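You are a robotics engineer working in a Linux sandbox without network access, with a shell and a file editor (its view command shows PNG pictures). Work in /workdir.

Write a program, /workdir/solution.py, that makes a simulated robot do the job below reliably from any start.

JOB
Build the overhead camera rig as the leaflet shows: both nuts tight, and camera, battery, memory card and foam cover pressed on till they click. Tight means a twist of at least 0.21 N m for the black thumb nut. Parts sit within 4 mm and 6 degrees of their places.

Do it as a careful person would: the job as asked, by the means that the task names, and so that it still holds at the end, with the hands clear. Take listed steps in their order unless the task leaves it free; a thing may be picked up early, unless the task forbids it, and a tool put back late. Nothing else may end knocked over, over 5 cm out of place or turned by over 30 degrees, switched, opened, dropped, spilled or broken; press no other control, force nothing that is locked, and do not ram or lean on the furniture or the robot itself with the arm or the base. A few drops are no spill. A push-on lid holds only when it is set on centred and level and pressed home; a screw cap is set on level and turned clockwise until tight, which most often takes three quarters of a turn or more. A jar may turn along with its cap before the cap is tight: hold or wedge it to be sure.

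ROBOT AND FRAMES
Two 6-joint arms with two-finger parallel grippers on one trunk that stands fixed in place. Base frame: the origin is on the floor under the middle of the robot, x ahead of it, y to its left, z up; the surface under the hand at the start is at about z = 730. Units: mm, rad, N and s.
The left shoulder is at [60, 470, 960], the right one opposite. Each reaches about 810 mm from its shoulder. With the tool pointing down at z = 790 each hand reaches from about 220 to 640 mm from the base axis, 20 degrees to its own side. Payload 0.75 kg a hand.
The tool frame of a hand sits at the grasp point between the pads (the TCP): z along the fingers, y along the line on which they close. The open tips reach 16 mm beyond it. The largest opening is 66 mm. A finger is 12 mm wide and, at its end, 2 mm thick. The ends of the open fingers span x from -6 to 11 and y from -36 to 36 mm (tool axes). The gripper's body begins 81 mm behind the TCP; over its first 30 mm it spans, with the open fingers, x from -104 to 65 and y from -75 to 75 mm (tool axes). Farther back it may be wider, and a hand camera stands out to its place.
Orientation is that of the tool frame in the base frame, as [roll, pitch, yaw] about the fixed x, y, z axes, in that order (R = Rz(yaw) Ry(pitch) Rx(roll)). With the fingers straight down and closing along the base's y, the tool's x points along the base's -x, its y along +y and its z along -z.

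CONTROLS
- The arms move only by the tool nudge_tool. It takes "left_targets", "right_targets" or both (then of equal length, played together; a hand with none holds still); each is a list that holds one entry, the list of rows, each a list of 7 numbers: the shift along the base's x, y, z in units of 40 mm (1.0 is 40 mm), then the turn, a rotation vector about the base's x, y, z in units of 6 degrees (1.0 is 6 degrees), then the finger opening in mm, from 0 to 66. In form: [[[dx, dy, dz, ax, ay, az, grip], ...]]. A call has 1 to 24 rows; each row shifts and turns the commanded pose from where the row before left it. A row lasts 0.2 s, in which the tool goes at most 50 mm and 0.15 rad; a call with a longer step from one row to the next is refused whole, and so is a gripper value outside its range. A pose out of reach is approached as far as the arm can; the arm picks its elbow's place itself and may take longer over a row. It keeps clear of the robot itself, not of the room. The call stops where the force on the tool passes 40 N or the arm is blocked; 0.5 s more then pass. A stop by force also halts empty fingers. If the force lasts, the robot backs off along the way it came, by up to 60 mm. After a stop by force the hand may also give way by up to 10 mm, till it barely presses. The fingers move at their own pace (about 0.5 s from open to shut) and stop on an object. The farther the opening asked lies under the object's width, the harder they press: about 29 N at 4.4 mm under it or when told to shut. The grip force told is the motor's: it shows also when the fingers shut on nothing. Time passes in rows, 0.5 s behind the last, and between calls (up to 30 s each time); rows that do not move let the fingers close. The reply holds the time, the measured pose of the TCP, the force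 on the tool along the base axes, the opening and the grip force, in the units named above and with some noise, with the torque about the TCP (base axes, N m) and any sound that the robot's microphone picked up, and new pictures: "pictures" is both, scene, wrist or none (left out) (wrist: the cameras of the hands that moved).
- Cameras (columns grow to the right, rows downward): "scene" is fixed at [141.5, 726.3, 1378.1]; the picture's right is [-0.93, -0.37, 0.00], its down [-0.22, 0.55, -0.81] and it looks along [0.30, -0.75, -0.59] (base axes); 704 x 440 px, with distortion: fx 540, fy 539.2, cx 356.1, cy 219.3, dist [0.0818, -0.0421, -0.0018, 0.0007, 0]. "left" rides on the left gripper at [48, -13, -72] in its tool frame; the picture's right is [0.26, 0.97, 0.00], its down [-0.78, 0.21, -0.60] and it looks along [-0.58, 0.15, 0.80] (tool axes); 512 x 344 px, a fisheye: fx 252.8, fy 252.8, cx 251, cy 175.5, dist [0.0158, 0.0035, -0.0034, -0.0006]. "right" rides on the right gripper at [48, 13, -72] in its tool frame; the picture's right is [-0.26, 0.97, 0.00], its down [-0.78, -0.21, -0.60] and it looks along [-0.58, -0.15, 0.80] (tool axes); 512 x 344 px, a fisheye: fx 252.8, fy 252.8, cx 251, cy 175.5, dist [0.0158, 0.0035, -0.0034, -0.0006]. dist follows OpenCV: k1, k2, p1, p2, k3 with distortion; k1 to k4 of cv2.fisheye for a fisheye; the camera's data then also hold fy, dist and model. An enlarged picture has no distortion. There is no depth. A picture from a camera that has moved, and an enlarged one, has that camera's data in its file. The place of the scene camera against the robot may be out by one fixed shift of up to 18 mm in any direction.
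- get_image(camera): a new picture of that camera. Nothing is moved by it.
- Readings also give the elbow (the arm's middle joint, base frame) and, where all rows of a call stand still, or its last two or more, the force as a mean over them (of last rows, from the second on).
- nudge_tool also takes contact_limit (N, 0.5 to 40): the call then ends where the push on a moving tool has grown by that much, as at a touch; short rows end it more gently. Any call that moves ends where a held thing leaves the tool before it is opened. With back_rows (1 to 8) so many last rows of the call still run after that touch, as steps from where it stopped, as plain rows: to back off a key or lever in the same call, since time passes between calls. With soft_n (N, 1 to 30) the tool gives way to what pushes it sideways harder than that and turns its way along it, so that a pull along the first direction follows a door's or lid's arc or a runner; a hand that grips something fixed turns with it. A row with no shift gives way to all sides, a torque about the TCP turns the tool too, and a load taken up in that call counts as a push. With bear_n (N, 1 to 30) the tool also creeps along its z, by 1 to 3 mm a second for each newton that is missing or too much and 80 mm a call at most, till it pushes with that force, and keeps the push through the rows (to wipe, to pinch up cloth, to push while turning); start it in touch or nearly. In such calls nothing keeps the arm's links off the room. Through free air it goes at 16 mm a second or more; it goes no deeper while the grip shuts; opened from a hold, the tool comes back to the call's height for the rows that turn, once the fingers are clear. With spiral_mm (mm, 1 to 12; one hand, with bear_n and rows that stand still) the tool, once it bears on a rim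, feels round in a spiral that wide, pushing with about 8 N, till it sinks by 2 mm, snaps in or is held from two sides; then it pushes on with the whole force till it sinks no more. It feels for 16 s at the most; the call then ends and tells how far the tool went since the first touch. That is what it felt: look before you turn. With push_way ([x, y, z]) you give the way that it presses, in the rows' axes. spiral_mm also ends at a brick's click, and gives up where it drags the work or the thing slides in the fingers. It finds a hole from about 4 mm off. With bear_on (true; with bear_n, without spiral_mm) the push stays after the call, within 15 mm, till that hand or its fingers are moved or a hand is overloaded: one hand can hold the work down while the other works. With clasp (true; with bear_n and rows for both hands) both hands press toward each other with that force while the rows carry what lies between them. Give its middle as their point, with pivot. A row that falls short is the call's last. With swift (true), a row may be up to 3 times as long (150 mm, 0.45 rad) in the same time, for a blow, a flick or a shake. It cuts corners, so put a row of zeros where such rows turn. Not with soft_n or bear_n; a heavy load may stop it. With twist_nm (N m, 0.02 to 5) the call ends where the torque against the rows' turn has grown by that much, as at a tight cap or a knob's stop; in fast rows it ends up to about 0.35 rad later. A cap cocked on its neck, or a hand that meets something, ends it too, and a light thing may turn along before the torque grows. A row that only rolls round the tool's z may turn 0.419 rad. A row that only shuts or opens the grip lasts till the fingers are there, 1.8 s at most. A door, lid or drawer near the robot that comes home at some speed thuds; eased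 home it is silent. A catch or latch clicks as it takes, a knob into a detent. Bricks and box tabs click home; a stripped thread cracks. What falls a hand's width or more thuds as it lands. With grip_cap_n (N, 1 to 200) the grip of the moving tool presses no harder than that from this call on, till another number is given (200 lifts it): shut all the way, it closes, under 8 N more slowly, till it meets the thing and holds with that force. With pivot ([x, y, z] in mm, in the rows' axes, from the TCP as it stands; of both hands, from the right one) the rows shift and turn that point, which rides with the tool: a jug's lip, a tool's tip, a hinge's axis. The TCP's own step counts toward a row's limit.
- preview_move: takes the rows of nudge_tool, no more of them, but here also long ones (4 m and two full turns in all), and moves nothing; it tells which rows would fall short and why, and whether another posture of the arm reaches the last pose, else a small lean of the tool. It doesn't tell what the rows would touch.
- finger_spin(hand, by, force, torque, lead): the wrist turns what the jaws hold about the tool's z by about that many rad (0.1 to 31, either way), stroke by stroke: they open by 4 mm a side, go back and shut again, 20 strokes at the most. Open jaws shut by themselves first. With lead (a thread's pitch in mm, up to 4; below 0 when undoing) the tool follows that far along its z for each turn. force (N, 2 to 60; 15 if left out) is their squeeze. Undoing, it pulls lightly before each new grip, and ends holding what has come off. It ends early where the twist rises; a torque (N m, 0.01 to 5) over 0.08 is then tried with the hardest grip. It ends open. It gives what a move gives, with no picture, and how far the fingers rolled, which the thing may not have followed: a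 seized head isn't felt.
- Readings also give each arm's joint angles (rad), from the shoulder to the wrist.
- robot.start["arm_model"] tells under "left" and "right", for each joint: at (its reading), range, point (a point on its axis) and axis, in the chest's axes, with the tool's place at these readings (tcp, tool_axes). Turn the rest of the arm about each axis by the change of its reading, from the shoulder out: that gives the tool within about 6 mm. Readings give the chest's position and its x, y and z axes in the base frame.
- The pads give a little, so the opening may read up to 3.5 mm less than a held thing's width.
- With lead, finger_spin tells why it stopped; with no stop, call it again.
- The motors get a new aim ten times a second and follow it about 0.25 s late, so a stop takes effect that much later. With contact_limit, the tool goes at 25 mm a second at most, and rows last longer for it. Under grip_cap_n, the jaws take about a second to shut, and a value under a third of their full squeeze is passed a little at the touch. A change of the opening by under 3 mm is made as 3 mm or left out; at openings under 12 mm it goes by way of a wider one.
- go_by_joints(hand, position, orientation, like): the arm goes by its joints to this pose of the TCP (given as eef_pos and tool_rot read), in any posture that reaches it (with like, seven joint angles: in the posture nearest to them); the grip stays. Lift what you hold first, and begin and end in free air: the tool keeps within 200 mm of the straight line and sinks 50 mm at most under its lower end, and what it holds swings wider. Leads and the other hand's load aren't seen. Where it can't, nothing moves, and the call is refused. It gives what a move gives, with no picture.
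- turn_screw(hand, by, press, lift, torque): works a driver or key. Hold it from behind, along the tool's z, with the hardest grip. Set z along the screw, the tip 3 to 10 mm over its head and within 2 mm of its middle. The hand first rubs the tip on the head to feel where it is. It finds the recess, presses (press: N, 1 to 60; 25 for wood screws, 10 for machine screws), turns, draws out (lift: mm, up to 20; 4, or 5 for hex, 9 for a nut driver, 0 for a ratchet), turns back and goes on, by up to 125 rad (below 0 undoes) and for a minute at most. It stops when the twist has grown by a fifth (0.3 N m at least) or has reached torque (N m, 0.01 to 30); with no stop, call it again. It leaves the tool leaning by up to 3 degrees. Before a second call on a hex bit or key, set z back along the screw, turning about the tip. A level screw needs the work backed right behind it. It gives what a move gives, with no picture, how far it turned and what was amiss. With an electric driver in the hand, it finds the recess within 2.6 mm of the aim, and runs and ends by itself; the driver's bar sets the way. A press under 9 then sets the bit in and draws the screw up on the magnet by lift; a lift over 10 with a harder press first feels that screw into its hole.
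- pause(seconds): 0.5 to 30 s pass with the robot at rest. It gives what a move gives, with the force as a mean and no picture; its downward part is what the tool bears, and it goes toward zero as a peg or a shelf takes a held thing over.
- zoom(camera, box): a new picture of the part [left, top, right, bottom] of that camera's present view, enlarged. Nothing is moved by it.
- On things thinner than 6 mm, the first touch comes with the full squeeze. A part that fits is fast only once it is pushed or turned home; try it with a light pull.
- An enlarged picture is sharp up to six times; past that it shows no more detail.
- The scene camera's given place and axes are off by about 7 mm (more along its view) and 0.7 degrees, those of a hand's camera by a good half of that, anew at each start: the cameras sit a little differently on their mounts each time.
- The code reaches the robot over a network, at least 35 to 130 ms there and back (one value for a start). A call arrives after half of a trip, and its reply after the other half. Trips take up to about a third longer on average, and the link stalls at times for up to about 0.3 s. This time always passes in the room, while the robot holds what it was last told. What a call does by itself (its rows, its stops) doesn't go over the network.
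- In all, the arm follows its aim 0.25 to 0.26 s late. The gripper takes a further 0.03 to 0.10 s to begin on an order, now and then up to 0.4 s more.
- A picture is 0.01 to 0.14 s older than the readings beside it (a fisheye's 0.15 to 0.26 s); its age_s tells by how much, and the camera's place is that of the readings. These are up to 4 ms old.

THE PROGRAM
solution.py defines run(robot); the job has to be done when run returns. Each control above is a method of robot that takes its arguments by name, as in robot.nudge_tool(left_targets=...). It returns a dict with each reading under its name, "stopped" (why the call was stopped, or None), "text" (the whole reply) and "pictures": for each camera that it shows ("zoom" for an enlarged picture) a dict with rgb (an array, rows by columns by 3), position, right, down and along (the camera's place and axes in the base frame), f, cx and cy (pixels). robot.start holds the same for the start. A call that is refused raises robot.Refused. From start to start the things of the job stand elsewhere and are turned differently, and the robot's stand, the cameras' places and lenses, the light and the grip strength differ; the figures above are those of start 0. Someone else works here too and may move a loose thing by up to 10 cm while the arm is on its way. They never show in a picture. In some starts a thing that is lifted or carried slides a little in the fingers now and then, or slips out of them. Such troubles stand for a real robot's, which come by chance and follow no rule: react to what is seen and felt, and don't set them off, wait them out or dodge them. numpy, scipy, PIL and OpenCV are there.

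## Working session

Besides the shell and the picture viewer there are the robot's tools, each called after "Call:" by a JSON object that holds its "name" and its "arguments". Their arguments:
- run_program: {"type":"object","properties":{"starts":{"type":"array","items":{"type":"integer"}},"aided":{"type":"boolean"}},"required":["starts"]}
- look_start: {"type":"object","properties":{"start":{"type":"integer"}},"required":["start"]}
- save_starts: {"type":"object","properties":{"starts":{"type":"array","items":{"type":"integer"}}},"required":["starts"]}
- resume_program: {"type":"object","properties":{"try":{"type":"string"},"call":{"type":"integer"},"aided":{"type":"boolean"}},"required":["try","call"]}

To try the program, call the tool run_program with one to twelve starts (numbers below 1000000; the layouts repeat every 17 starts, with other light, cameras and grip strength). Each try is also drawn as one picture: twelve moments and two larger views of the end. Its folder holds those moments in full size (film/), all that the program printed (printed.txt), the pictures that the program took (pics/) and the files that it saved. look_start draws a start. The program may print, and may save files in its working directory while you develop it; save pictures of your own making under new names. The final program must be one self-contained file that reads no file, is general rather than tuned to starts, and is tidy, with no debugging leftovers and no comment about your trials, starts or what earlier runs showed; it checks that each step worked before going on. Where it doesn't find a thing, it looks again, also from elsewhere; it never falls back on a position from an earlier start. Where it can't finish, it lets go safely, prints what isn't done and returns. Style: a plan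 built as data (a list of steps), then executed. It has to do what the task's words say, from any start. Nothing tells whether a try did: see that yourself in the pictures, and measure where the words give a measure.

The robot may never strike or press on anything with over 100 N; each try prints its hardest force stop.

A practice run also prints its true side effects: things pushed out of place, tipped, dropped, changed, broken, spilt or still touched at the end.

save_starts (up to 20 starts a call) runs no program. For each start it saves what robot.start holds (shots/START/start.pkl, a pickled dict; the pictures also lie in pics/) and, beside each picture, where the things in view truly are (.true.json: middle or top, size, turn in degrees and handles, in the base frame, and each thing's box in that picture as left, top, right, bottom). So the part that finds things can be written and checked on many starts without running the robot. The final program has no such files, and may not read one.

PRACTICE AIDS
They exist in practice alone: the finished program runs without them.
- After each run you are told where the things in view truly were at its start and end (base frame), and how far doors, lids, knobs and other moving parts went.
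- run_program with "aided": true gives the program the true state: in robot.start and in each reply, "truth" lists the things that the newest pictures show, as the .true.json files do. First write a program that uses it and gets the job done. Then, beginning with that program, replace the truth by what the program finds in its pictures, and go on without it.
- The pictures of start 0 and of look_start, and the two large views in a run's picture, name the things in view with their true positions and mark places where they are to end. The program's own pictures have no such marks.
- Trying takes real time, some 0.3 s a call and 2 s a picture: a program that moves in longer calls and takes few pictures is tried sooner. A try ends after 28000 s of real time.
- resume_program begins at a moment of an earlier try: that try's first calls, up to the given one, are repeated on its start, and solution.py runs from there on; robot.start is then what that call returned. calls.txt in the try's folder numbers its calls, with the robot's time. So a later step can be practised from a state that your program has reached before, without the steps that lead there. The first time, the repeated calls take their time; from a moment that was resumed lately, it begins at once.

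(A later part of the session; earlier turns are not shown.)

```bash
cd /workdir && cat src/h_look.py src/e_belief.py
```

```text
# ---------------------------------------------------------------- looking

GOOD_FIT, TWIN_MARGIN = 0.45, 0.06


class Watcher(Robot):
    """Takes pictures with the hands' cameras and fits the things' shapes to them."""

    def add(self, name, kind):
        self.things.append(Thing(self.belief, name, kind))
        return self.things[-1]

    def snap(self, hand, points=None, margin=12):
        """An enlarged picture that holds the given points of the base frame; without points, the widest one."""
        low, high = np.zeros(2), hand.view_size
        if points is not None:
            pixels = np.clip(hand.pixels(carry(inv(hand.camera.T), points)), low, high)
            low, high = pixels.min(0) - margin, pixels.max(0) + margin
        size = int(np.clip((high - low).max(), 70, hand.view_size[1] - 4))
        left, top = np.clip((low + high - size) / 2, 1, hand.view_size - size - 1).astype(int).tolist()
        view = self.robot.zoom(camera=hand.side, box=[left, top, left + size, top + size])['pictures']['zoom']
        hand.read_view(view)
        return Picture(view)

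    def screen(self, picture, hand, thing):
        """Tell the picture what may hide the thing."""
        blocks = [t.blocks for t in self.things if t.known and t is not thing and t.kind is not BOARD]
        blocks += [carry(h.T, finger_blocks(h.opening, 1.2)) for h in self.hands] + [self.other(hand).blocks[8:]]
        blocks = carry(inv(hand.camera.T), np.concatenate(blocks))
        picture.screens = blocks[:, BLOCK_FACES].reshape(-1, 3, 3)
        return blocks

    def accept(self, hand, thing, fit):
        """Take a fit into the belief, the less sharply the farther the belief may still have to move."""
        middle = fit.points.mean(0)
        size = 2.5 * np.sqrt(fit.points.var(0).sum())
        surprise = gap(inv(hand.camera.T) @ thing.T, fit.T)
        J = self.belief.jacobian(hand.camera, thing.centre) if isinstance(thing, Thing) else np.zeros((6, len(self.belief.P)))
        mm, rad = np.sqrt(np.diag(J @ self.belief.P @ J.T).reshape(2, 3).sum(1))
        ray = np.r_[unit(middle), 0, 0, 0] * norm(middle) * 0.3 / size
        blur = np.outer(ray, ray) + spread_of(pose(fit.T[:3, 3]), 0.12 + 0.02 * norm(surprise[:3]) + 1.5 * mm * rad,
                                              np.degrees(0.2 / size + 0.03 * norm(surprise[3:]) + 1.5 * rad ** 2), middle)
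        self.belief.update(thing, hand.camera, fit.T, fit.information, fit.pull, blur)

    def match(self, hand, picture, thing):
        """Fit the thing near where it is believed to be; None if too little of it would show."""
        self.screen(picture, hand, thing)
        prior = inv(hand.camera.T) @ thing.T
        if not picture.shows(thing.shape, prior) or (thing is hand.holds and hand.blind):
            return None
        spread = self.belief.spread(thing, hand.camera)
        spread += spread_of(prior, 0.4, 0.3, carry(prior, thing.shape.centre))
        fit = picture.fit(thing.shape, prior, 2 * spread)
        off = gap(prior, fit.T)
        return Fit(prior) if len(fit.points) < 20 or off @ np.linalg.solve(spread, off) > 45 else fit

    def sight(self, hand, picture, thing, enough=GOOD_FIT):
        """True if the thing is seen near where it is believed to be, False if it is missing, None if it would not show."""
        fit = self.match(hand, picture, thing)
        if fit is not None and fit.score > enough:
            self.accept(hand, thing, fit)
        return fit and bool(fit.score > enough)

    def tell_apart(self, hand, picture, thing):
        """Believe a loose thing to lie in a look-alike pose if that fits the picture clearly better."""
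        believed, worth = thing.local, []
        for twin in (SAME, *thing.kind.twins) if len(thing.kind.twins) else ():
            thing.local = believed @ twin
            fit = self.match(hand, picture, thing)
            score = fit.score + picture.tab_bonus(thing.kind, fit.T) if fit else 0
            worth.append((score + TWIN_MARGIN * (twin is SAME), thing.local))
        thing.local = max(worth, key=lambda entry: entry[0], default=(0, believed))[1]
        if thing.local[:3, :3].ravel() @ believed[:3, :3].ravel() < 2:
            thing.put(None, thing.local, 2, 2)

    def look(self, hand, things, points=None, also=()):
        """Take a picture of the things, or of the given points, and sight each of them in it."""
        if points is None:
            points = np.concatenate([thing.blocks.reshape(-1, 3) for thing in things])
        picture = self.snap(hand, points)
        for thing in also:
            self.sight(hand, picture, thing)
        return [self.sight(hand, picture, thing) for thing in things]

    def check_mount(self, hand):
        """Find how the camera sits on the gripper from a picture of the fingers."""
        shape = finger_shape(hand.opening)
        picture = self.snap(hand, carry(hand.T, shape.corners), 25)
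        fit = picture.fit(shape, inv(hand.camera.local), 2 * self.belief.spread(hand, hand.camera))
        if fit.score > GOOD_FIT:
            self.accept(hand, hand, fit)
        return fit.score > GOOD_FIT


# ---------------------------------------------------------------- what is believed: one Kalman filter

class Belief:
    """The joint covariance of all frames; each frame keeps its own estimate."""

    def __init__(self):
        self.frames, self.P = [], np.zeros((0, 0))

    def add(self, frame, size):
        self.frames.append(frame)
        self.P = np.pad(self.P, (0, size))
        return slice(len(self.P) - size, len(self.P))

    def forget(self, slot):
        self.P[slot], self.P[:, slot] = 0, 0

    def jacobian(self, frame, point):
        """How a point that rides on the frame shifts and turns with each estimated number."""
        J = np.zeros((6, len(self.P)))
        while frame is not None:
            J[:, frame.slot] = frame.effect(point)
            frame = frame.parent
        return J

    def relative(self, thing, viewer, point=None):
        """The same for the thing as seen from the viewer, in the viewer's axes."""
        point = thing.T[:3, 3] if point is None else point
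        J = self.jacobian(thing, point) - self.jacobian(viewer, point)
        return (viewer.T[:3, :3].T @ J.reshape(2, 3, -1)).reshape(6, -1)

    def spread(self, thing, viewer, point=None):
        H = self.relative(thing, viewer, point)
        return H @ self.P @ H.T + np.diag([1e-4] * 3 + [1e-8] * 3)

    def update(self, thing, viewer, seen, information, pull, blur):
        """Take in that the thing's pose was seen so; blur is the covariance of what the fit cannot know."""
        H = self.relative(thing, viewer)
        surprise = gap(inv(viewer.T) @ thing.T, seen)
        PH = self.P @ H.T
        gain = PH @ np.linalg.inv(np.eye(6) + information @ (H @ PH + blur))
        step = gain @ (information @ surprise + pull)
        self.P -= gain @ information @ PH.T
        self.P = (self.P + self.P.T) / 2
        for frame in self.frames:
            frame.correct(step[frame.slot])


class Frame:
    """A frame whose pose in its parent is estimated."""

    def __init__(self, belief, parent=None, local=SAME):
        self.belief, self.parent, self.local = belief, parent, local
        self.slot = belief.add(self, 6)

    @property
    def T(self):
        return self.local if self.parent is None else self.parent.T @ self.local

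    def effect(self, point):
        T = self.T
        J = np.zeros((6, 6))
        J[:3, :3] = J[3:, 3:] = T[:3, :3]
        J[:3, 3:] = np.cross(T[:3, :3].T, point - T[:3, 3]).T
        return J

    def correct(self, step):
        self.local = self.local @ moved(SAME, step)

    def doubt(self, mm, degrees, axes=None, about=None):
        """The frame may have moved by so much along and about the given axes (its own if left out)."""
        T = self.T
        axes = T if axes is None else axes
        own = pose(R=T[:3, :3].T @ axes[:3, :3])
        about = None if about is None else carry(inv(T), about)
        self.belief.P[self.slot, self.slot] += spread_of(own, np.array(mm), np.array(degrees), about)

    def put(self, parent, T, mm, degrees, axes=None, about=None):
        """The frame now rides on the parent and lies at T, give or take so much."""
        self.parent, self.local = parent, T if parent is None else inv(parent.T) @ T
        self.belief.forget(self.slot)
        self.doubt(mm, degrees, axes, about)

    def rides_on(self, frame):
        return self is frame or (isinstance(self.parent, Frame) and self.parent.rides_on(frame)) or self.parent is frame


class Thing(Frame):
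    """A part or a rack. known tells whether it has been found, built whether it is in its place in the rig,
    and lift how far it has to rise to come free."""

    lift = 40.0

    def __init__(self, belief, name, kind):
        super().__init__(belief)
        self.name, self.kind, self.shape = name, kind, kind.shape
        self.known = self.built = False
        self.sightings = 0

    def put(self, parent, *place, **where):
        super().put(parent, *place, **where)
        if not isinstance(parent, Hand):
            self.shape = self.kind.shape

    def doubt(self, *how, **where):
        super().doubt(*how, **where)
        if self.kind.round:
            self.belief.forget(self.slot.stop - 1)

    @property
    def blocks(self):
        return carry(self.T, self.kind.blocks)

    @property
    def centre(self):
        return carry(self.T, self.kind.shape.centre)
```

```bash
cd /workdir && for d in runs/044_*; do echo "$d: $(grep -h 'PRINT trouble' $d/log.txt | sed 's/.*trouble: //' | cut -c1-48 | sort | uniq -c | sort -rn | head -5 | tr -s ' ' | tr '\n' ';')"; done; ls runs/044_start100; grep -h STEP runs/044_start108/log.txt; sed -n '/^LOOSE/,$p' src/d_parts.py
```

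```text
runs/044_start100:  2 the left arm did not get where it was sent; 1 the sleeve is not where it was; 1 the right arm did not get where it was sent;
runs/044_start101:  9 the foot is not where it was;
runs/044_start102:  1 the left nut does not get tight; 1 the left arm did not get where it was sent;
runs/044_start103:  2 the post has moved in the fingers; 2 the post does not show in the fingers;
runs/044_start104:  6 the light panel is not as it was thought to be; 4 the light panel does not show in the fingers; 2 the light panel has moved in the fingers; 1 the left arm did not get where it was sent; 1 the fingers do not get round the light panel;
runs/044_start105:  1 the sleeve is not where it was;
runs/044_start106: 
runs/044_start107: 
runs/044_start108:  3 the fingers did not shut on the right nut; 1 the fingers do not get round the nut;
runs/044_start109:  1 the left post is not as it was thought to be; 1 the left arm did not get where it was sent;
runs/044_start110:  1 the left arm did not get where it was sent; 1 stopped in row 22 (right hand): the force on the;
runs/044_start111:  4 the light panel has moved in the fingers; 4 the diffuser does not go in; 3 the light panel does not show in the fingers; 1 the light panel is not as it was thought to be; 1 the left arm did not get where it was sent;
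belief.txt
calls.txt
film
film.png
log.txt
o
pics
printed.txt
rows.pkl
solution.py
state
   0.0 #0 STEP 0 survey cpu 1
  62.0 #46 STEP 1 foot cpu 13
  89.8 #67 STEP 2 left post cpu 14
 121.8 #99 STEP 3 right post cpu 16
 180.9 #146 STEP 4 left sleeve cpu 20
 255.1 #204 STEP 5 right sleeve cpu 23
 325.3 #262 STEP 6 left light panel cpu 26
 366.9 #300 STEP 7 right light panel cpu 28
 439.9 #359 STEP 8 left diffuser cpu 32
 472.4 #390 STEP 9 right diffuser cpu 34
 532.6 #437 STEP 10 bridge cpu 38
 568.0 #476 STEP 11 left nut cpu 41
 921.7 #613 STEP 12 right nut cpu 61
LOOSE = [('bridge', BRIDGE), ('foot', FOOT), ('camera', CAMERA), ('light panel', PANEL), ('light panel', PANEL),
         ('lens', LENS), ('sleeve', SLEEVE), ('sleeve', SLEEVE), ('foam cover', FOAM), ('nut', NUT), ('nut', NUT)]
```

```bash
cd /workdir && sed -n '1,/^LOOSE/p' src/d_parts.py
```

```text
# ---------------------------------------------------------------- the kit
# Each part has its origin in the middle of its underside and stands as it does in the finished rig.

TILTS = np.arange(-180, 180, 7.5)
TOWARD_TIP = np.array([0.23, 0, 1])
# Where the fingers meet a part, the heading along which they close, its width there, how poor a grip that is,
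# and how far the TCP stays behind that point.
Grip = namedtuple('Grip', 'point across width cost behind', defaults=(0.0, 0.0))


class Kind:
    """A part's outline, the blocks that bound it, its colour, how it may be gripped, how many turns about its upright
    axis leave it alike, the turns by which it may have tumbled, other poses in which it looks much the same,
    where it has a red tab, its weight in N, the height of the props that it lies on, and how far it gives in a grip."""

    def __init__(self, shape, blocks, colour, grips=(), turns=1, tumbles=(), twins=(), tab=None, weight=0.2, props=0, give=0):
        self.shape, self.blocks, self.colour = shape, np.array(blocks), colour
        self.twins, self.tab, self.weight, self.give = twins, tab, weight, give
        self.size = shape.high - shape.low
        self.rests = [shift(*-carry(T, shape.centre)[:2], props - carry(T, shape.corners)[:, 2].min()) @ T
                      for T in (SAME, *tumbles)]
        self.alike = turn('z', np.arange(turns) * 360 / turns)
        self.round = turns > 4
        self.rock = np.minimum(60 / np.roll(np.maximum(self.size, np.roll(self.size, 1)), 1), 1.5)
        self.stands = self.size[2] < 2.6 * self.size[:2].min()
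        grasps = [(shift(*grip.point) @ turn('z', grip.across - 90 + flip) @ turn('y', -tilt) @ DOWN
                   @ shift(*-grip.behind * TOWARD_TIP), grip.width, grip.cost)
                  for grip in grips for flip in ((0, 180) if turns == 1 else (0,)) for tilt in TILTS]
        self.grasps, self.widths, self.costs = (np.array([g[i] for g in grasps]) for i in range(3))

    def standoff(self, grasps, width):
        """For each grasp, how far back the fingertips are clear of the part even if the hand is off to one side."""
        tips = np.array([span(-5, 10, -width / 2, width / 2, 0, 16)])
        near = [clearance(spread_blocks(grasps @ shift(z=-back), tips), self.blocks) < 6 for back in (36, 46, 56)]
        return 36 + 10 * np.sum(near, 0)


def mark(sx, sy, z, x=0.0, y=0.0):
    """The outline of a flat rectangle on a level face."""
    return stack((sx, sy, z + 0.02), (sx - 0.02, sy - 0.02, z + 0.02), x=x, y=y)


def ring(r, z, y=0.0, n=32):
    """The outline of a flat circle on a level face."""
    return lathe((r, z + 0.02), (r - 0.01, z + 0.02), y=y, n=n)


SIDES = (1, -1)
ON_FACE, ON_BACK, ON_SIDE, ON_FLANK, ON_HEAD = turn('y', 90), turn('y', -90), turn('x', 90), turn('x', -90), turn('x', 180)
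POST_Y, POST_LENGTH = 150, 190

BOARD = Kind(Shape(box(380, 780, -12, 0), spacing=5),
             [block(380, 780, -12, 0), block(8, 100, 0, 14, -95)] + [block(56, 16, 0, 14, -95, s * 124) for s in SIDES], 'cream')

FOOT = Kind(
    Shape(box(122.7, 343.2, 0, 10),
          *[stack((36, 36, 10), (36, 36, 55), (21, 21, 55), (21, 21, 10), y=s * POST_Y) for s in SIDES],
          lathe((45.75, 10.01), (42.75, 10.01), n=48), mark(30, 3, 10), mark(3, 30, 10), spacing=1.5),
    [block(124, 344, 0, 10)] + [block(36, 36, 10, 55, y=s * POST_Y) for s in SIDES], 'dark',
    [Grip((0, POST_Y, 42), across, 36) for across in (0, 90, 180, 270)], turns=2)

POST = Kind(
    Shape(stack((0, 0, 0), (16, 16, 0), (20, 20, 3), (20, 20, 187), (16, 16, 190), (0, 0, 190)),
          lathe((3.8, 190), (3.8, 205), (1.05, 214), (0, 214), n=16)),
    [block(20, 20, 0, 190), block(8, 8, 190, 214)], 'pale',
    [Grip((0, 0, z), 90, 20, abs(z - 120) / 100) for z in (60, 90, 120, 145, 170)], turns=4, tumbles=[ON_SIDE], weight=1.3)

SLEEVE = Kind(
    Shape(stack((30, 30, 0), (30, 30, 36), (21.4, 21.4, 36), (21.4, 21.4, 0), (30, 30, 0))),
    [block(30, 30, 0, 36)], 'red',
    [Grip((0, 0, z), 90, 30, cost) for z, cost in ((20, 0), (25, 0.2))], turns=4, tumbles=[ON_SIDE])

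PANEL = Kind(
    Shape(stack((30, 30, 0), (30, 30, 50), (21.35, 21.35, 50), (21.35, 21.35, 0), (30, 30, 0)),
          box(22.85, 58, 0, 50, x=26.4), *[box(8.9, 3.75, 0, 50, x=42.3, y=s * 27.1) for s in SIDES],
          *[box(4.05, 4, 3, 50, x=44.7, y=s * 23.25) for s in SIDES], box(8.9, 50.5, 0, 3, x=42.3), rough=0.3),
    [block(30, 30, 0, 50), block(23, 58, 0, 50, x=26.4)] + [block(9, 7.5, 0, 50, x=42.3, y=s * 25.2) for s in SIDES], 'dark',
    [Grip((26, 0, z), 90, 58, 0.6) for z in (30, 38)] + [Grip((-3, 0, z), 90, 30, 0.3) for z in (30, 38)],
    tumbles=[ON_FACE, ON_BACK, ON_SIDE, ON_FLANK], weight=1.1)

DIFFUSER = Kind(
    Shape(stack((0, 0, 0), (1.2, 40, 0), (4, 48, 4), (4, 48, 60), (1.2, 40, 64), (0, 0, 64))),
    [block(4, 48, 0, 64)], 'pale',
    [Grip((0, y, z), 0, 4, abs(y) / 30) for y in (-14, 0, 14) for z in (30, 45, 58)], turns=2, tumbles=[ON_FACE])

MIC_Y = -95
BRIDGE = Kind(
    Shape(box(71.8, 79.1, 0, 7.9), ring(23.6, 7.9), *[box(35.75, 128.4, 0, 7.9, y=s * 103.8) for s in SIDES],
          *[box(53.7, 4, 7.9, 11.5, x=7.65, y=s * 31.5) for s in SIDES], box(5, 59, 7.9, 11.5, x=32),
          lathe((13.5, 7.9), (13.5, 26), (10.4, 26), (10.4, 7.9), y=MIC_Y),
          *[ring(4.95, 7.9, s * POST_Y, 16) for s in SIDES]),
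    [span(-36, -24, -39.5, 39.5, 0, 8), span(24, 36, -39.5, 39.5, 0, 11), block(20, 20, 8, 26, y=MIC_Y)]
    + [block(*size, y=s * y) for size, y in (((36, 129, 0, 8), 103.5), ((48, 17, 0, 8), 31), ((48, 4, 8, 11), 31.5)) for s in SIDES],
    'blue', [Grip((-29.3, -2, 4), 0, 13.5, cost, behind) for behind, cost in ((4, 0), (8, 0.3), (11, 0.8))],
    weight=3.2, props=14)

NUT = Kind(
    Shape(lathe((4.3, 0), (8.2, 0), (8.2, 4.9), (13.3, 4.9), (14.7, 5.6), (14.7, 15), (13.55, 16), (4.3, 16), (4.3, 0)), rough=0.4),
    [block(15, 15, 0, 5), block(27, 27, 5, 16)], 'dark',
    [Grip((0, 0, z), 90, 29, cost, behind) for z, behind, cost in ((10.5, 2, 0), (10.5, 5, 0.1), (10.5, 8, 0.3), (7.5, 11, 2))],
    turns=24, tumbles=[ON_HEAD, ON_SIDE], twins=[shift(z=16) @ ON_HEAD])

LENS = Kind(
    Shape(box(55.1, 55.1, 46.4, 54.2), lathe((0, 0), (18.2, 0), (20.1, 3.7), (20.1, 46.4)), box(12, 15.5, 46.3, 54.2, x=-33.6),
          lathe((16.85, 54.2), (16.85, 59.7), (15.15, 62), (0, 62)), ring(11.95, 62), rough=0.35),
    [block(37, 37, 0, 46), block(56, 56, 46, 54), block(31, 31, 54, 62), block(12, 16, 46, 54, x=-34)], 'dark',
    [Grip((0, 0, 50.3), 90, 55, cost, behind) for behind, cost in ((12, 0), (15, 0.3))]
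    + [Grip((0, s * 17, 50.3), 0, 55, 1.2, 13) for s in SIDES]
    + [Grip((0, 0, 24), across, 40, 1) for across in range(0, 180, 30)],
    tumbles=[ON_FACE, ON_SIDE, ON_FLANK, ON_HEAD], twins=turn('z', (90, 180, 270)), tab=(-34.5, 0, 51), weight=2.2)

CARD_Y, BATTERY_Y = 36, -28.2
CAMERA = Kind(
    Shape(box(55.7, 96, 0, 42), mark(31.8, 5.5, 42, y=CARD_Y), mark(37.85, 19.75, 42, y=BATTERY_Y),
          mark(44.4, 40.3, 42, y=7.2), lathe((17.99, -0.02), (18, -0.02))),
    [block(56, 96, 0, 42)], 'grey',
    [Grip((0, y, z), 0, 56, abs(y) / 30 + (z - 22) / 30, 10) for y in (-16, 0, 16) for z in (22, 30)],
    tumbles=[ON_FACE, ON_BACK, ON_HEAD], twins=[turn('z', 180), *shift(z=42) @ ON_HEAD @ turn('z', (0, 180))], weight=2.5)

CARD = Kind(
    Shape(box(29.9, 3.8, 0, 38)), [block(30, 4, 0, 38)], 'yellow',
    [Grip((0, 0, z), 90, 4, cost) for z, cost in ((30, 0), (34, 0.2), (38, 0.5))], turns=2, tumbles=[ON_SIDE])

BATTERY = Kind(
    Shape(box(35.9, 17.9, 0, 42)), [block(36, 18, 0, 42)], 'green',
    [Grip((0, 0, z), 90, 18, cost) for z, cost in ((32, 0), (37, 0.2), (41, 0.5))], turns=2, tumbles=[ON_FACE, ON_SIDE])

MIC = Kind(
    Shape(lathe((0, 0), (7, 0), (9, 3), (9, 72.5), (7, 76), (0, 76))), [block(17, 17, 0, 76)], 'pale',
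    [Grip((0, 0, z), 90, 18) for z in (48, 60)], turns=24, tumbles=[ON_SIDE])

QUARTER = [(np.sin(a), np.cos(a)) for a in np.radians(np.arange(0, 91, 18))]
FOAM = Kind(
    Shape(lathe((0, 0), *[(15.5 + s, 3.8 - 3.8 * c) for s, c in QUARTER],
                *[(10.9 + 5.6 * c, 28.5 + 6.2 * s) for s, c in QUARTER], (0, 34.7)), rough=0.4),
    [block(30, 30, 0, 35)], 'orange',
    [Grip((0, 0, z), 90, 33, cost) for z, cost in ((18, 0), (21, 0.4))],
    turns=24, tumbles=[ON_SIDE, ON_HEAD], twins=[shift(z=34.7) @ ON_HEAD], give=5)

POST_RACK = Kind(Shape(box(60, 132, 0, 28)), [block(60, 132, 0, 28)], 'brown', turns=2)
DIFFUSER_RACK = Kind(Shape(box(66, 84, 0, 24.5)), [block(66, 84, 0, 24.5)], 'brown', turns=2)
TRAY = Kind(Shape(box(56, 144, 0, 18)), [block(56, 144, 0, 18)], 'brown')

# The kit's racks, where they usually stand on the board, and what they hold.
RACKS = [('post rack', POST_RACK, shift(125, 290), [('post', POST, shift(0, s * 40, 5)) for s in SIDES]),
         ('diffuser rack', DIFFUSER_RACK, shift(-100, 325),
          [('diffuser', DIFFUSER, shift(0, s * 25, 4) @ turn('z', 90)) for s in SIDES]),
         ('tray', TRAY, shift(125, -290), [('microphone', MIC, shift(0, 50, 4)), ('memory card', CARD, shift(0, 0, 6)),
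                                           ('battery', BATTERY, shift(0, -50, 8))])]
LOOSE = [('bridge', BRIDGE), ('foot', FOOT), ('camera', CAMERA), ('light panel', PANEL), ('light panel', PANEL),
```

```bash
cd /workdir && for s in 100 105; do grep -n -B6 -A14 'is not where it was' runs/044_start$s/log.txt | cut -c1-170 | grep -v drive; echo; done; grep -n 'foot' runs/044_start101/log.txt | head -20 | cut -c1-170
```

```text
278- 335.9 #245     glide l err [-0.4 -0.5 -2.6  0.3  0.1 -0.1] F [ 3.2 -2.8 -2. ]
279- 335.9 #247    seen height 0.6 off [-1.6 -0.7  0.6  0.1 -0.4 -0.2] 
280- 335.9 #247 STEP 5 right sleeve cpu 42
281- 335.9 #247   pick sleeve at [292.6 -29.6 742.1]: right tilt -23 at [ 0.  0. 25.] w30 cost 0.4
284: 349.3 #252 PRINT trouble: the sleeve is not where it was
286- 352.6 #254   scan left missing ['sleeve']
288- 359.3 #257     judge sleeve wide 0.74/0.79 0.40/0.51 0.40/0.51 [299. -59. 760.]
289- 359.3 #258     judge sleeve close 0.81/0.80 [299. -60. 759.]
290- 359.3 #258   scan left missing []
291- 359.3 #258   pick sleeve at [298.6 -59.7 741.6]: right tilt -8 at [ 0.  0. 25.] w30 cost 0.5
293- 362.8 #260     look r sleeve 0.80 (1.3,0.2)
294- 363.8 #261     glide r err [-0.2 -0.7 -0.7 -0.1  0.  -0.1] F [-1.5 -2.4  1.8]
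295- 363.8 #262     look r sleeve 0.79 (0.5,0.1)
296- 365.3 #263     glide r err [ 0.6 -1.1  1.  -0.  -0.1 -0.4] F [0.3 0.7 0.9]
297- 366.9 #264     shut 29.0 (w 30) force 28.6
298- 368.3 #265     glide r err [-0.3  0.8 -2.4 -0.1  0.2  0.2] F [ 0.3  0.3 -1.8]

210- 232.4 #176     look l sleeve 0.87 (0.1,0.0)
211- 235.6 #178     glide l err [ 1.7  1.6 -0.6 -0.1  0.4  0.2] F [ 3.8 -1.7 -1.1]
212- 235.6 #180    seen height 0.3 off [ 0.6 -0.7  0.3 -0.2 -0.1 -0. ] 
213- 235.6 #180 STEP 5 right sleeve cpu 25
214- 235.6 #180   pick sleeve at [288.8 -97.6 741.7]: right tilt -23 at [ 0.  0. 25.] w30 cost 0.4
216: 240.8 #183 PRINT trouble: the sleeve is not where it was
218- 244.0 #185   scan right missing ['sleeve']
220- 245.8 #187   scan right missing ['sleeve']
222- 248.2 #189     judge sleeve wide 0.79/0.80 0.76/0.77 0.52/0.65 [304. -34. 760.]
223- 248.2 #190     judge sleeve close 0.73/0.76 0.72/0.75 [304. -34. 759.]
224- 248.2 #190   scan right missing []
225- 248.2 #190   pick sleeve at [304.4 -33.6 741.5]: right tilt -30 at [ 0.  0. 25.] w30 cost 0.5
227- 251.1 #192     look r sleeve 0.85 (0.9,0.6)
228- 252.2 #193     glide r err [-0.2 -0.5  1.5  0.1  0.   0.2] F [-2.1 -2.3  0.8]
229- 252.2 #194     look r sleeve 0.84 (0.5,0.2)
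230- 254.1 #195     glide r err [ 1.   0.5 -0.4 -0.1  0.1  0.2] F [ 0.5 -0.5  0.8]

6:   5.8 #8     judge foot wide 0.87/0.82 0.86/0.81 0.25/0.47 [568. -18. 770.]
7:   5.8 #9     judge foot close 0.93/0.88 0.93/0.87 [567. -17. 770.]
126: 155.9 #97 STEP 1 foot cpu 44
128: 165.1 #100     look l foot 0.90 (0.9,0.1)
130: 166.1 #102     look l foot 0.90 (0.9,0.1)
134: 173.1 #107 PRINT trouble: the foot is not where it was
137: 176.2 #110     look l foot 0.89 (1.4,0.5)
140: 178.3 #113     look l foot 0.90 (1.0,0.1)
144: 182.2 #118 PRINT trouble: the foot is not where it was
147: 185.3 #121     look l foot 0.90 (1.0,0.1)
151: 188.0 #125     look l foot 0.89 (0.7,0.1)
156: 192.6 #131 PRINT trouble: the foot is not where it was
159: 195.8 #134     look l foot 0.90 (0.6,0.1)
162: 197.9 #137     look l foot 0.90 (0.3,0.1)
167: 202.6 #143 PRINT trouble: the foot is not where it was
170: 205.7 #146     look l foot 0.88 (0.3,0.1)
172: 206.8 #148     look l foot 0.89 (0.2,0.0)
177: 211.4 #154 PRINT trouble: the foot is not where it was
180: 214.6 #157     look l foot 0.90 (0.5,0.1)
182: 215.6 #159     look l foot 0.90 (0.4,0.0)
```

```bash
cd /workdir && cat src/c_pic.py
```

```text
# ---------------------------------------------------------------- fitting shapes to pictures

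FAINT_EDGE, CHANCE_MATCH = 2.0, 0.2
GAMMA = 2.2
DIRECTIONS = 8
# Ranges of hue and saturation (of 256) and of brightness (per cent of the picture's white).
COLOURS = {'blue': ((135, 175), (58, 300), (25, 200)), 'red': ((-14, 12), (90, 300), (12, 200)),
           'orange': ((5, 20), (180, 300), (20, 200)), 'yellow': ((23, 40), (180, 300), (25, 200)),
           'green': ((62, 122), (70, 300), (10, 200)), 'brown': ((10, 25), (85, 200), (20, 80)),
           'dark': ((-99, 300), (-99, 110), (-99, 60)), 'grey': ((-99, 300), (-99, 85), (-99, 75)),
           'pale': ((-99, 300), (-99, 150), (25, 200))}
NOISE = np.random.default_rng(0).standard_normal((1200, 6))

# A fitted pose, the share of its outline that lies on edges, the points of that outline and how well each does,
# and what the picture alone says of the pose: the information matrix and the gradient of its likelihood.
Fit = namedtuple('Fit', 'T score points matches information pull', defaults=(0.0, (), (), None, None))


def clearness(step):
    return step ** 2 / (step ** 2 + FAINT_EDGE ** 2)


def lengths_at(pixels):
    """How much of an outline's length each of its points stands for."""
    return np.minimum(KDTree(pixels).query(pixels, (2, 3))[0].mean(1), 30)


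class Picture:
    """An undistorted picture. Poses here are in the camera's frame: x right, y down, z along."""

    def __init__(self, data):
        self.rgb = np.ascontiguousarray(data['rgb'])
        self.f, self.middle = data['f'], np.array([data['cx'], data['cy']])
        self.size = np.array(self.rgb.shape[1::-1])
        self.tone = cv2.GaussianBlur(np.sqrt(self.rgb.astype(np.float32) + 12) * 16, (0, 0), 0.8)
        self.light = cv2.GaussianBlur((self.rgb / np.float32(255)) ** GAMMA, (0, 0), 0.7)
        self.screens = np.zeros((0, 3, 3))
        self.maps = None

    def project(self, points):
        return self.f * points[..., :2] / np.maximum(points[..., 2:], 1.0) + self.middle

    def rays(self, pixels):
        xy = (np.asarray(pixels, float) - self.middle) / self.f
        return np.concatenate([xy, np.ones_like(xy[..., :1])], -1)

    def inside(self, pixels, margin=3):
        return ((pixels > margin) & (pixels < self.size - 1 - margin)).all(-1)

    def sample(self, image, pixels):
        flat = pixels.reshape(len(pixels), -1, 2).astype(np.float32)
        values = cv2.remap(image, flat, None, cv2.INTER_LINEAR, borderMode=cv2.BORDER_REPLICATE)
        return values.reshape(pixels.shape[:-1] + image.shape[2:])

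    def tint(self, colour):
        """How well each pixel has the colour, from 0 to 1. Pale things count only where they show edges."""
        hsv = cv2.cvtColor(cv2.GaussianBlur(self.rgb, (0, 0), 1), cv2.COLOR_RGB2HSV_FULL).astype(np.float32)
        hsv[..., 0] = (hsv[..., 0] + 40) % 256 - 40
        hsv[..., 2] *= 100 / np.percentile(hsv[::4, ::4, 2], 93)
        low, high = np.float32(COLOURS[colour]).T
        tint = np.clip(0.5 + np.minimum(hsv - low, high - hsv) / np.float32((4, 30, 20)), 0, 1).min(2)
        if colour == 'pale':
            tint *= np.clip(cv2.morphologyEx(self.tone, cv2.MORPH_GRADIENT, np.ones((7, 7))).max(2) / 15 - 0.5, 0, 1)
        return tint

    def tab_bonus(self, kind, T):
        """What a pose gains if the picture is red where the part then has its red tab."""
        return 0.0 if kind.tab is None else 0.2 * self.sample(self.tint('red'), self.project(carry(T, [kind.tab])))[0]

    def cover(self, solids, grow=0):
        """The pixels that convex bodies, given by their corners, cover."""
        mask = np.zeros(self.size[::-1], np.uint8)
        for corners in np.clip(self.project(solids[solids[..., 2].max(1) > 5]), -3e4, 3e4).round().astype(np.int32):
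            cv2.fillConvexPoly(mask, cv2.convexHull(corners), 1)
        return cv2.dilate(mask, None, iterations=grow) > 0

    def outline(self, shape, T, most=500, screened=True):
        """Indices of the shape's edge points that show in the picture."""
        eye = inv(T)[:3, 3]
        facing = np.einsum('nij,nj->ni', shape.sides, unit(eye - shape.points))
        front = facing > 0
        edge = (front[:, 0] != front[:, 1]) | (shape.sharp & (facing.min(1) > 0.03))
        points = carry(T, shape.points)
        k = np.flatnonzero(edge & (points[:, 2] > 15) & self.inside(self.project(points)))
        if len(k) > 2 * most:
            k = k[np.linspace(0, len(k) - 1, 2 * most).astype(int)]
        k = k[~hidden(points[k], carry(T, shape.triangles))]
        if screened and len(self.screens):
            k = k[~hidden(points[k], self.screens, 1.5)]
        return k[np.linspace(0, len(k) - 1, min(most, len(k))).astype(int)]

    def shows(self, shape, T):
        """Whether enough of the shape's outline is in the picture and not behind the screens."""
        k = self.outline(shape, T, 100, screened=False)
        return len(k) >= 25 and hidden(carry(T, shape.points[k]), self.screens, 1.5).mean() < 0.75

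    def linearise(self, shape, T, k):
        """Pixels and normals of edge points, and how far they move across their edge as T moves."""
        P, along = carry(T, shape.points[k]), shape.tangent[k] @ T[:3, :3].T
        plane = np.cross(P, along)
        plane /= norm(plane[:, :2], 1)[:, None] + 1e-9
        pull = plane * (self.f / P[:, 2:])
        return self.project(P), plane[:, :2], np.c_[pull, np.cross(P - T[:3, 3], pull)]

    def profiles(self, pixels, normals, reach):
        """Across each edge, at whole pixels from -reach to reach: where an edge lies, and how clear it is."""
        steps = np.arange(-reach - 2, reach + 3)[None, :, None, None]
        aside = np.array([-2.0, 0, 2])[None, None, :, None]
        n = normals[:, None, None]
        light = self.sample(self.light, pixels[:, None, None] + steps * n + aside * n[..., ::-1] * (1, -1)).mean(2)
        tone = np.sqrt(255 * light ** (1 / GAMMA) + 12) * 16
        g = norm(light[:, 2:] - light[:, :-2], 2)
        left, mid, right = g[:, :-2], g[:, 1:-1], g[:, 2:]
        offset = np.arange(-reach, reach + 1) + np.clip(
            (right - left) / (2 * np.maximum(2 * mid - left - right, 1e-9)), -0.5, 0.5)
        step = norm(tone[:, 3:-1] - tone[:, 1:-3], 2) / 2
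        return offset, step * ((mid >= left) & (mid >= right))

    def edges_near(self, pixels, normals, reach):
        """For each point the offset of the likeliest edge within reach, and how clear it is (0 to 1)."""
        offset, step = self.profiles(pixels, normals, int(np.ceil(reach)))
        clear = clearness(step)
        best = np.argmax(clear * step ** 0.25 * np.exp(-(offset / reach) ** 2), 1)
        rows = np.arange(len(step))
        return offset[rows, best], clear[rows, best]

    def edge_maps(self):
        """At half size, for each direction: how near each pixel is to an edge of that direction."""
        if self.maps is None:
            small = cv2.resize(self.tone, None, fx=0.5, fy=0.5, interpolation=cv2.INTER_AREA)
            gx, gy = (cv2.Sobel(small, -1, *order, scale=1 / 8) for order in ((1, 0), (0, 1)))
            xx, xy, yy = (cv2.transform(p, np.ones((1, 3))) for p in (gx * gx, gx * gy, gy * gy))
            total = xx + yy
            self.maps = []
            for a in np.arange(DIRECTIONS) * np.pi / DIRECTIONS:
                step = (round(np.sin(a)), round(np.cos(a)))
                ridge = (total >= np.roll(total, step, (0, 1))) & (total >= np.roll(total, (-step[0], -step[1]), (0, 1)))
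                match = ((xx - yy) * np.float32(np.cos(2 * a)) + xy * np.float32(2 * np.sin(2 * a))) / (total + 2 * FAINT_EDGE ** 2)
                self.maps.append(cv2.GaussianBlur(cv2.dilate(np.maximum(match, 0) ** 2 * ridge, None), (0, 0), 0.8))
        return self.maps

    def slide(self, shape, T, reach, count=3):
        """The best few rough fits that T gives when its outline slides over the picture."""
        k = self.outline(shape, T, 130)
        if len(k) < 12:
            return []
        pixels, normals, _ = self.linearise(shape, T, k)
        way = np.round(np.arctan2(normals[:, 1], normals[:, 0]) / np.pi * DIRECTIONS).astype(int) % DIRECTIONS
        r, maps, lengths = int(reach / 2) + 1, self.edge_maps(), lengths_at(pixels)
        height, width = maps[0].shape
        total = np.zeros((2 * r + 1, 2 * r + 1), np.float32)
        for (u, v), i, share in zip(np.round(pixels / 2 - 0.25).astype(int), way, lengths / lengths.sum()):
            top, left = max(v - r, 0), max(u - r, 0)
            patch = maps[i][top:min(v + r + 1, height), left:min(u + r + 1, width)]
            total[top - v + r:top - v + r + patch.shape[0], left - u + r:left - u + r + patch.shape[1]] += share * patch
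        total -= 0.06 * (np.hypot(*np.mgrid[-r:r + 1, -r:r + 1]) / r) ** 2
        peaks = np.argwhere(total >= cv2.dilate(total, np.ones((5, 5), np.uint8)))
        points, fits = carry(T, shape.points[k]), []
        for v, u in peaks[np.argsort(-total[peaks[:, 0], peaks[:, 1]])[:count]]:
            move = shift(*np.array([u - r, v - r]) * 2 * points[:, 2].mean() / self.f)
            fits.append(Fit(move @ T, total[v, u], carry(move, points), np.full(len(k), total[v, u])))
        return fits

    def settle(self, shape, T, prior, spread, reach):
        """Improve T by random trials and then by least squares; spread is the covariance of the prior pose."""
        weight = np.linalg.inv(spread)
        k = self.outline(shape, T, 350)
        if len(k) < 12:
            return Fit(T)
        slack = max(1.0, shape.rough * self.f / carry(T, shape.points[k])[:, 2].mean() / 0.9)
        if reach > 3:
            pixels, normals, J = self.linearise(shape, T, k[::2])
            clear = clearness(self.profiles(pixels, normals, int(reach))[1])
            place = np.arange(-int(reach), int(reach) + 1)
            fine = np.arange(-2 * int(reach) - 6, 2 * int(reach) + 7) / 2
            start, mean = gap(prior, T), np.zeros(6)
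            cover = np.linalg.inv(weight + J.T @ J / len(J) / (reach / 3.5) ** 2)
            for blur in np.maximum((1.8, 1.4, 1.1, 0.9), 0.9 * slack):
                table = (clear[:, None, :] * np.exp(-0.5 * ((fine[:, None] - place) / blur) ** 2)).max(2)
                trials = mean + NOISE @ np.linalg.cholesky(cover).T
                trials[0] = mean
                index = np.clip(np.rint(2 * (trials @ J.T) - 2 * fine[0]), 0, len(fine) - 1).astype(np.intp)
                off = trials + start
                score = table.ravel()[index + np.arange(len(J)) * len(fine)].mean(1) - 0.004 * ((off @ weight) * off).sum(1)
                best = trials[np.argsort(-score)[:40]]
                mean, cover = best[:10].mean(0), 0.25 * cover + np.cov(best.T)
            T = moved(T, mean)
            k = self.outline(shape, T, 450)
            if len(k) < 12:
                return Fit(T)
        for near, tight in slack * np.array([(3, 1.5), (2.5, 1.0), (2, 0.7), (2, 0.6), (2, 0.5)]):
            pixels, normals, J = self.linearise(shape, T, k)
            offset, clear = self.edges_near(pixels, normals, near)
            start, d = gap(prior, T), np.zeros(6)
            for _ in range(3):
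                w = clear / (1 + ((offset - J @ d) / tight) ** 2) ** 2 * min(1.0, 120 / len(k)) / slack ** 2
                information = J.T @ (w[:, None] * J)
                d = np.linalg.solve(information + weight, J.T @ (w * offset) - weight @ start)
            T = moved(T, d)
        match = clear * np.exp(-0.5 * ((offset - J @ d) / 0.9 / slack) ** 2)
        return Fit(T, match.mean(), carry(T, shape.points[k]), match, information, J.T @ (w * (offset - J @ d)))

    def fit(self, shape, prior, spread):
        """The pose of the shape near prior that fits the picture best."""
        k = self.outline(shape, prior, 60)
        if len(k) < 8:
            return Fit(prior)
        J = self.linearise(shape, prior, k)[2]
        reach = float(np.clip(3 * np.sqrt(np.percentile(((J @ spread) * J).sum(1), 80)), 4, 150))
        starts = [fit.T for fit in self.slide(shape, prior, reach)] if reach > 7 else [prior]
        fits = [self.settle(shape, T, prior, spread, min(reach, 10)) for T in starts]
        weight = np.linalg.inv(spread)
        fit = max(fits, key=lambda fit: fit.score - 0.004 * gap(prior, fit.T) @ weight @ gap(prior, fit.T), default=Fit(prior))
        return self.polish(shape, fit, prior, spread) if reach > 12 else fit

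    def evidence(self, fit):
        """What speaks for a fit: the length of outline on edges beyond what chance would give, weighed by its score."""
        return lengths_at(self.project(fit.points)) @ (fit.matches - CHANCE_MATCH) * fit.score

    def polish(self, shape, fit, prior, spread):
        """Settle a fit again for as long as that makes it clearly better."""
        while True:
            again = self.settle(shape, fit.T, prior, spread, 8)
            if again.score < fit.score + 0.02:
                return fit
            fit = again


def spread_of(T, mm, degrees, about=None):
    """Covariance of a pose T that may be off by so much along and about its own axes."""
    R = T[:3, :3]
    A = np.zeros((6, 6))
    A[:3, :3], A[3:, 3:] = R * mm, R * np.radians(degrees)
    if about is not None:
        A[:3, 3:] = np.cross(A[3:, 3:].T, T[:3, 3] - about).T
    return A @ A.T
```

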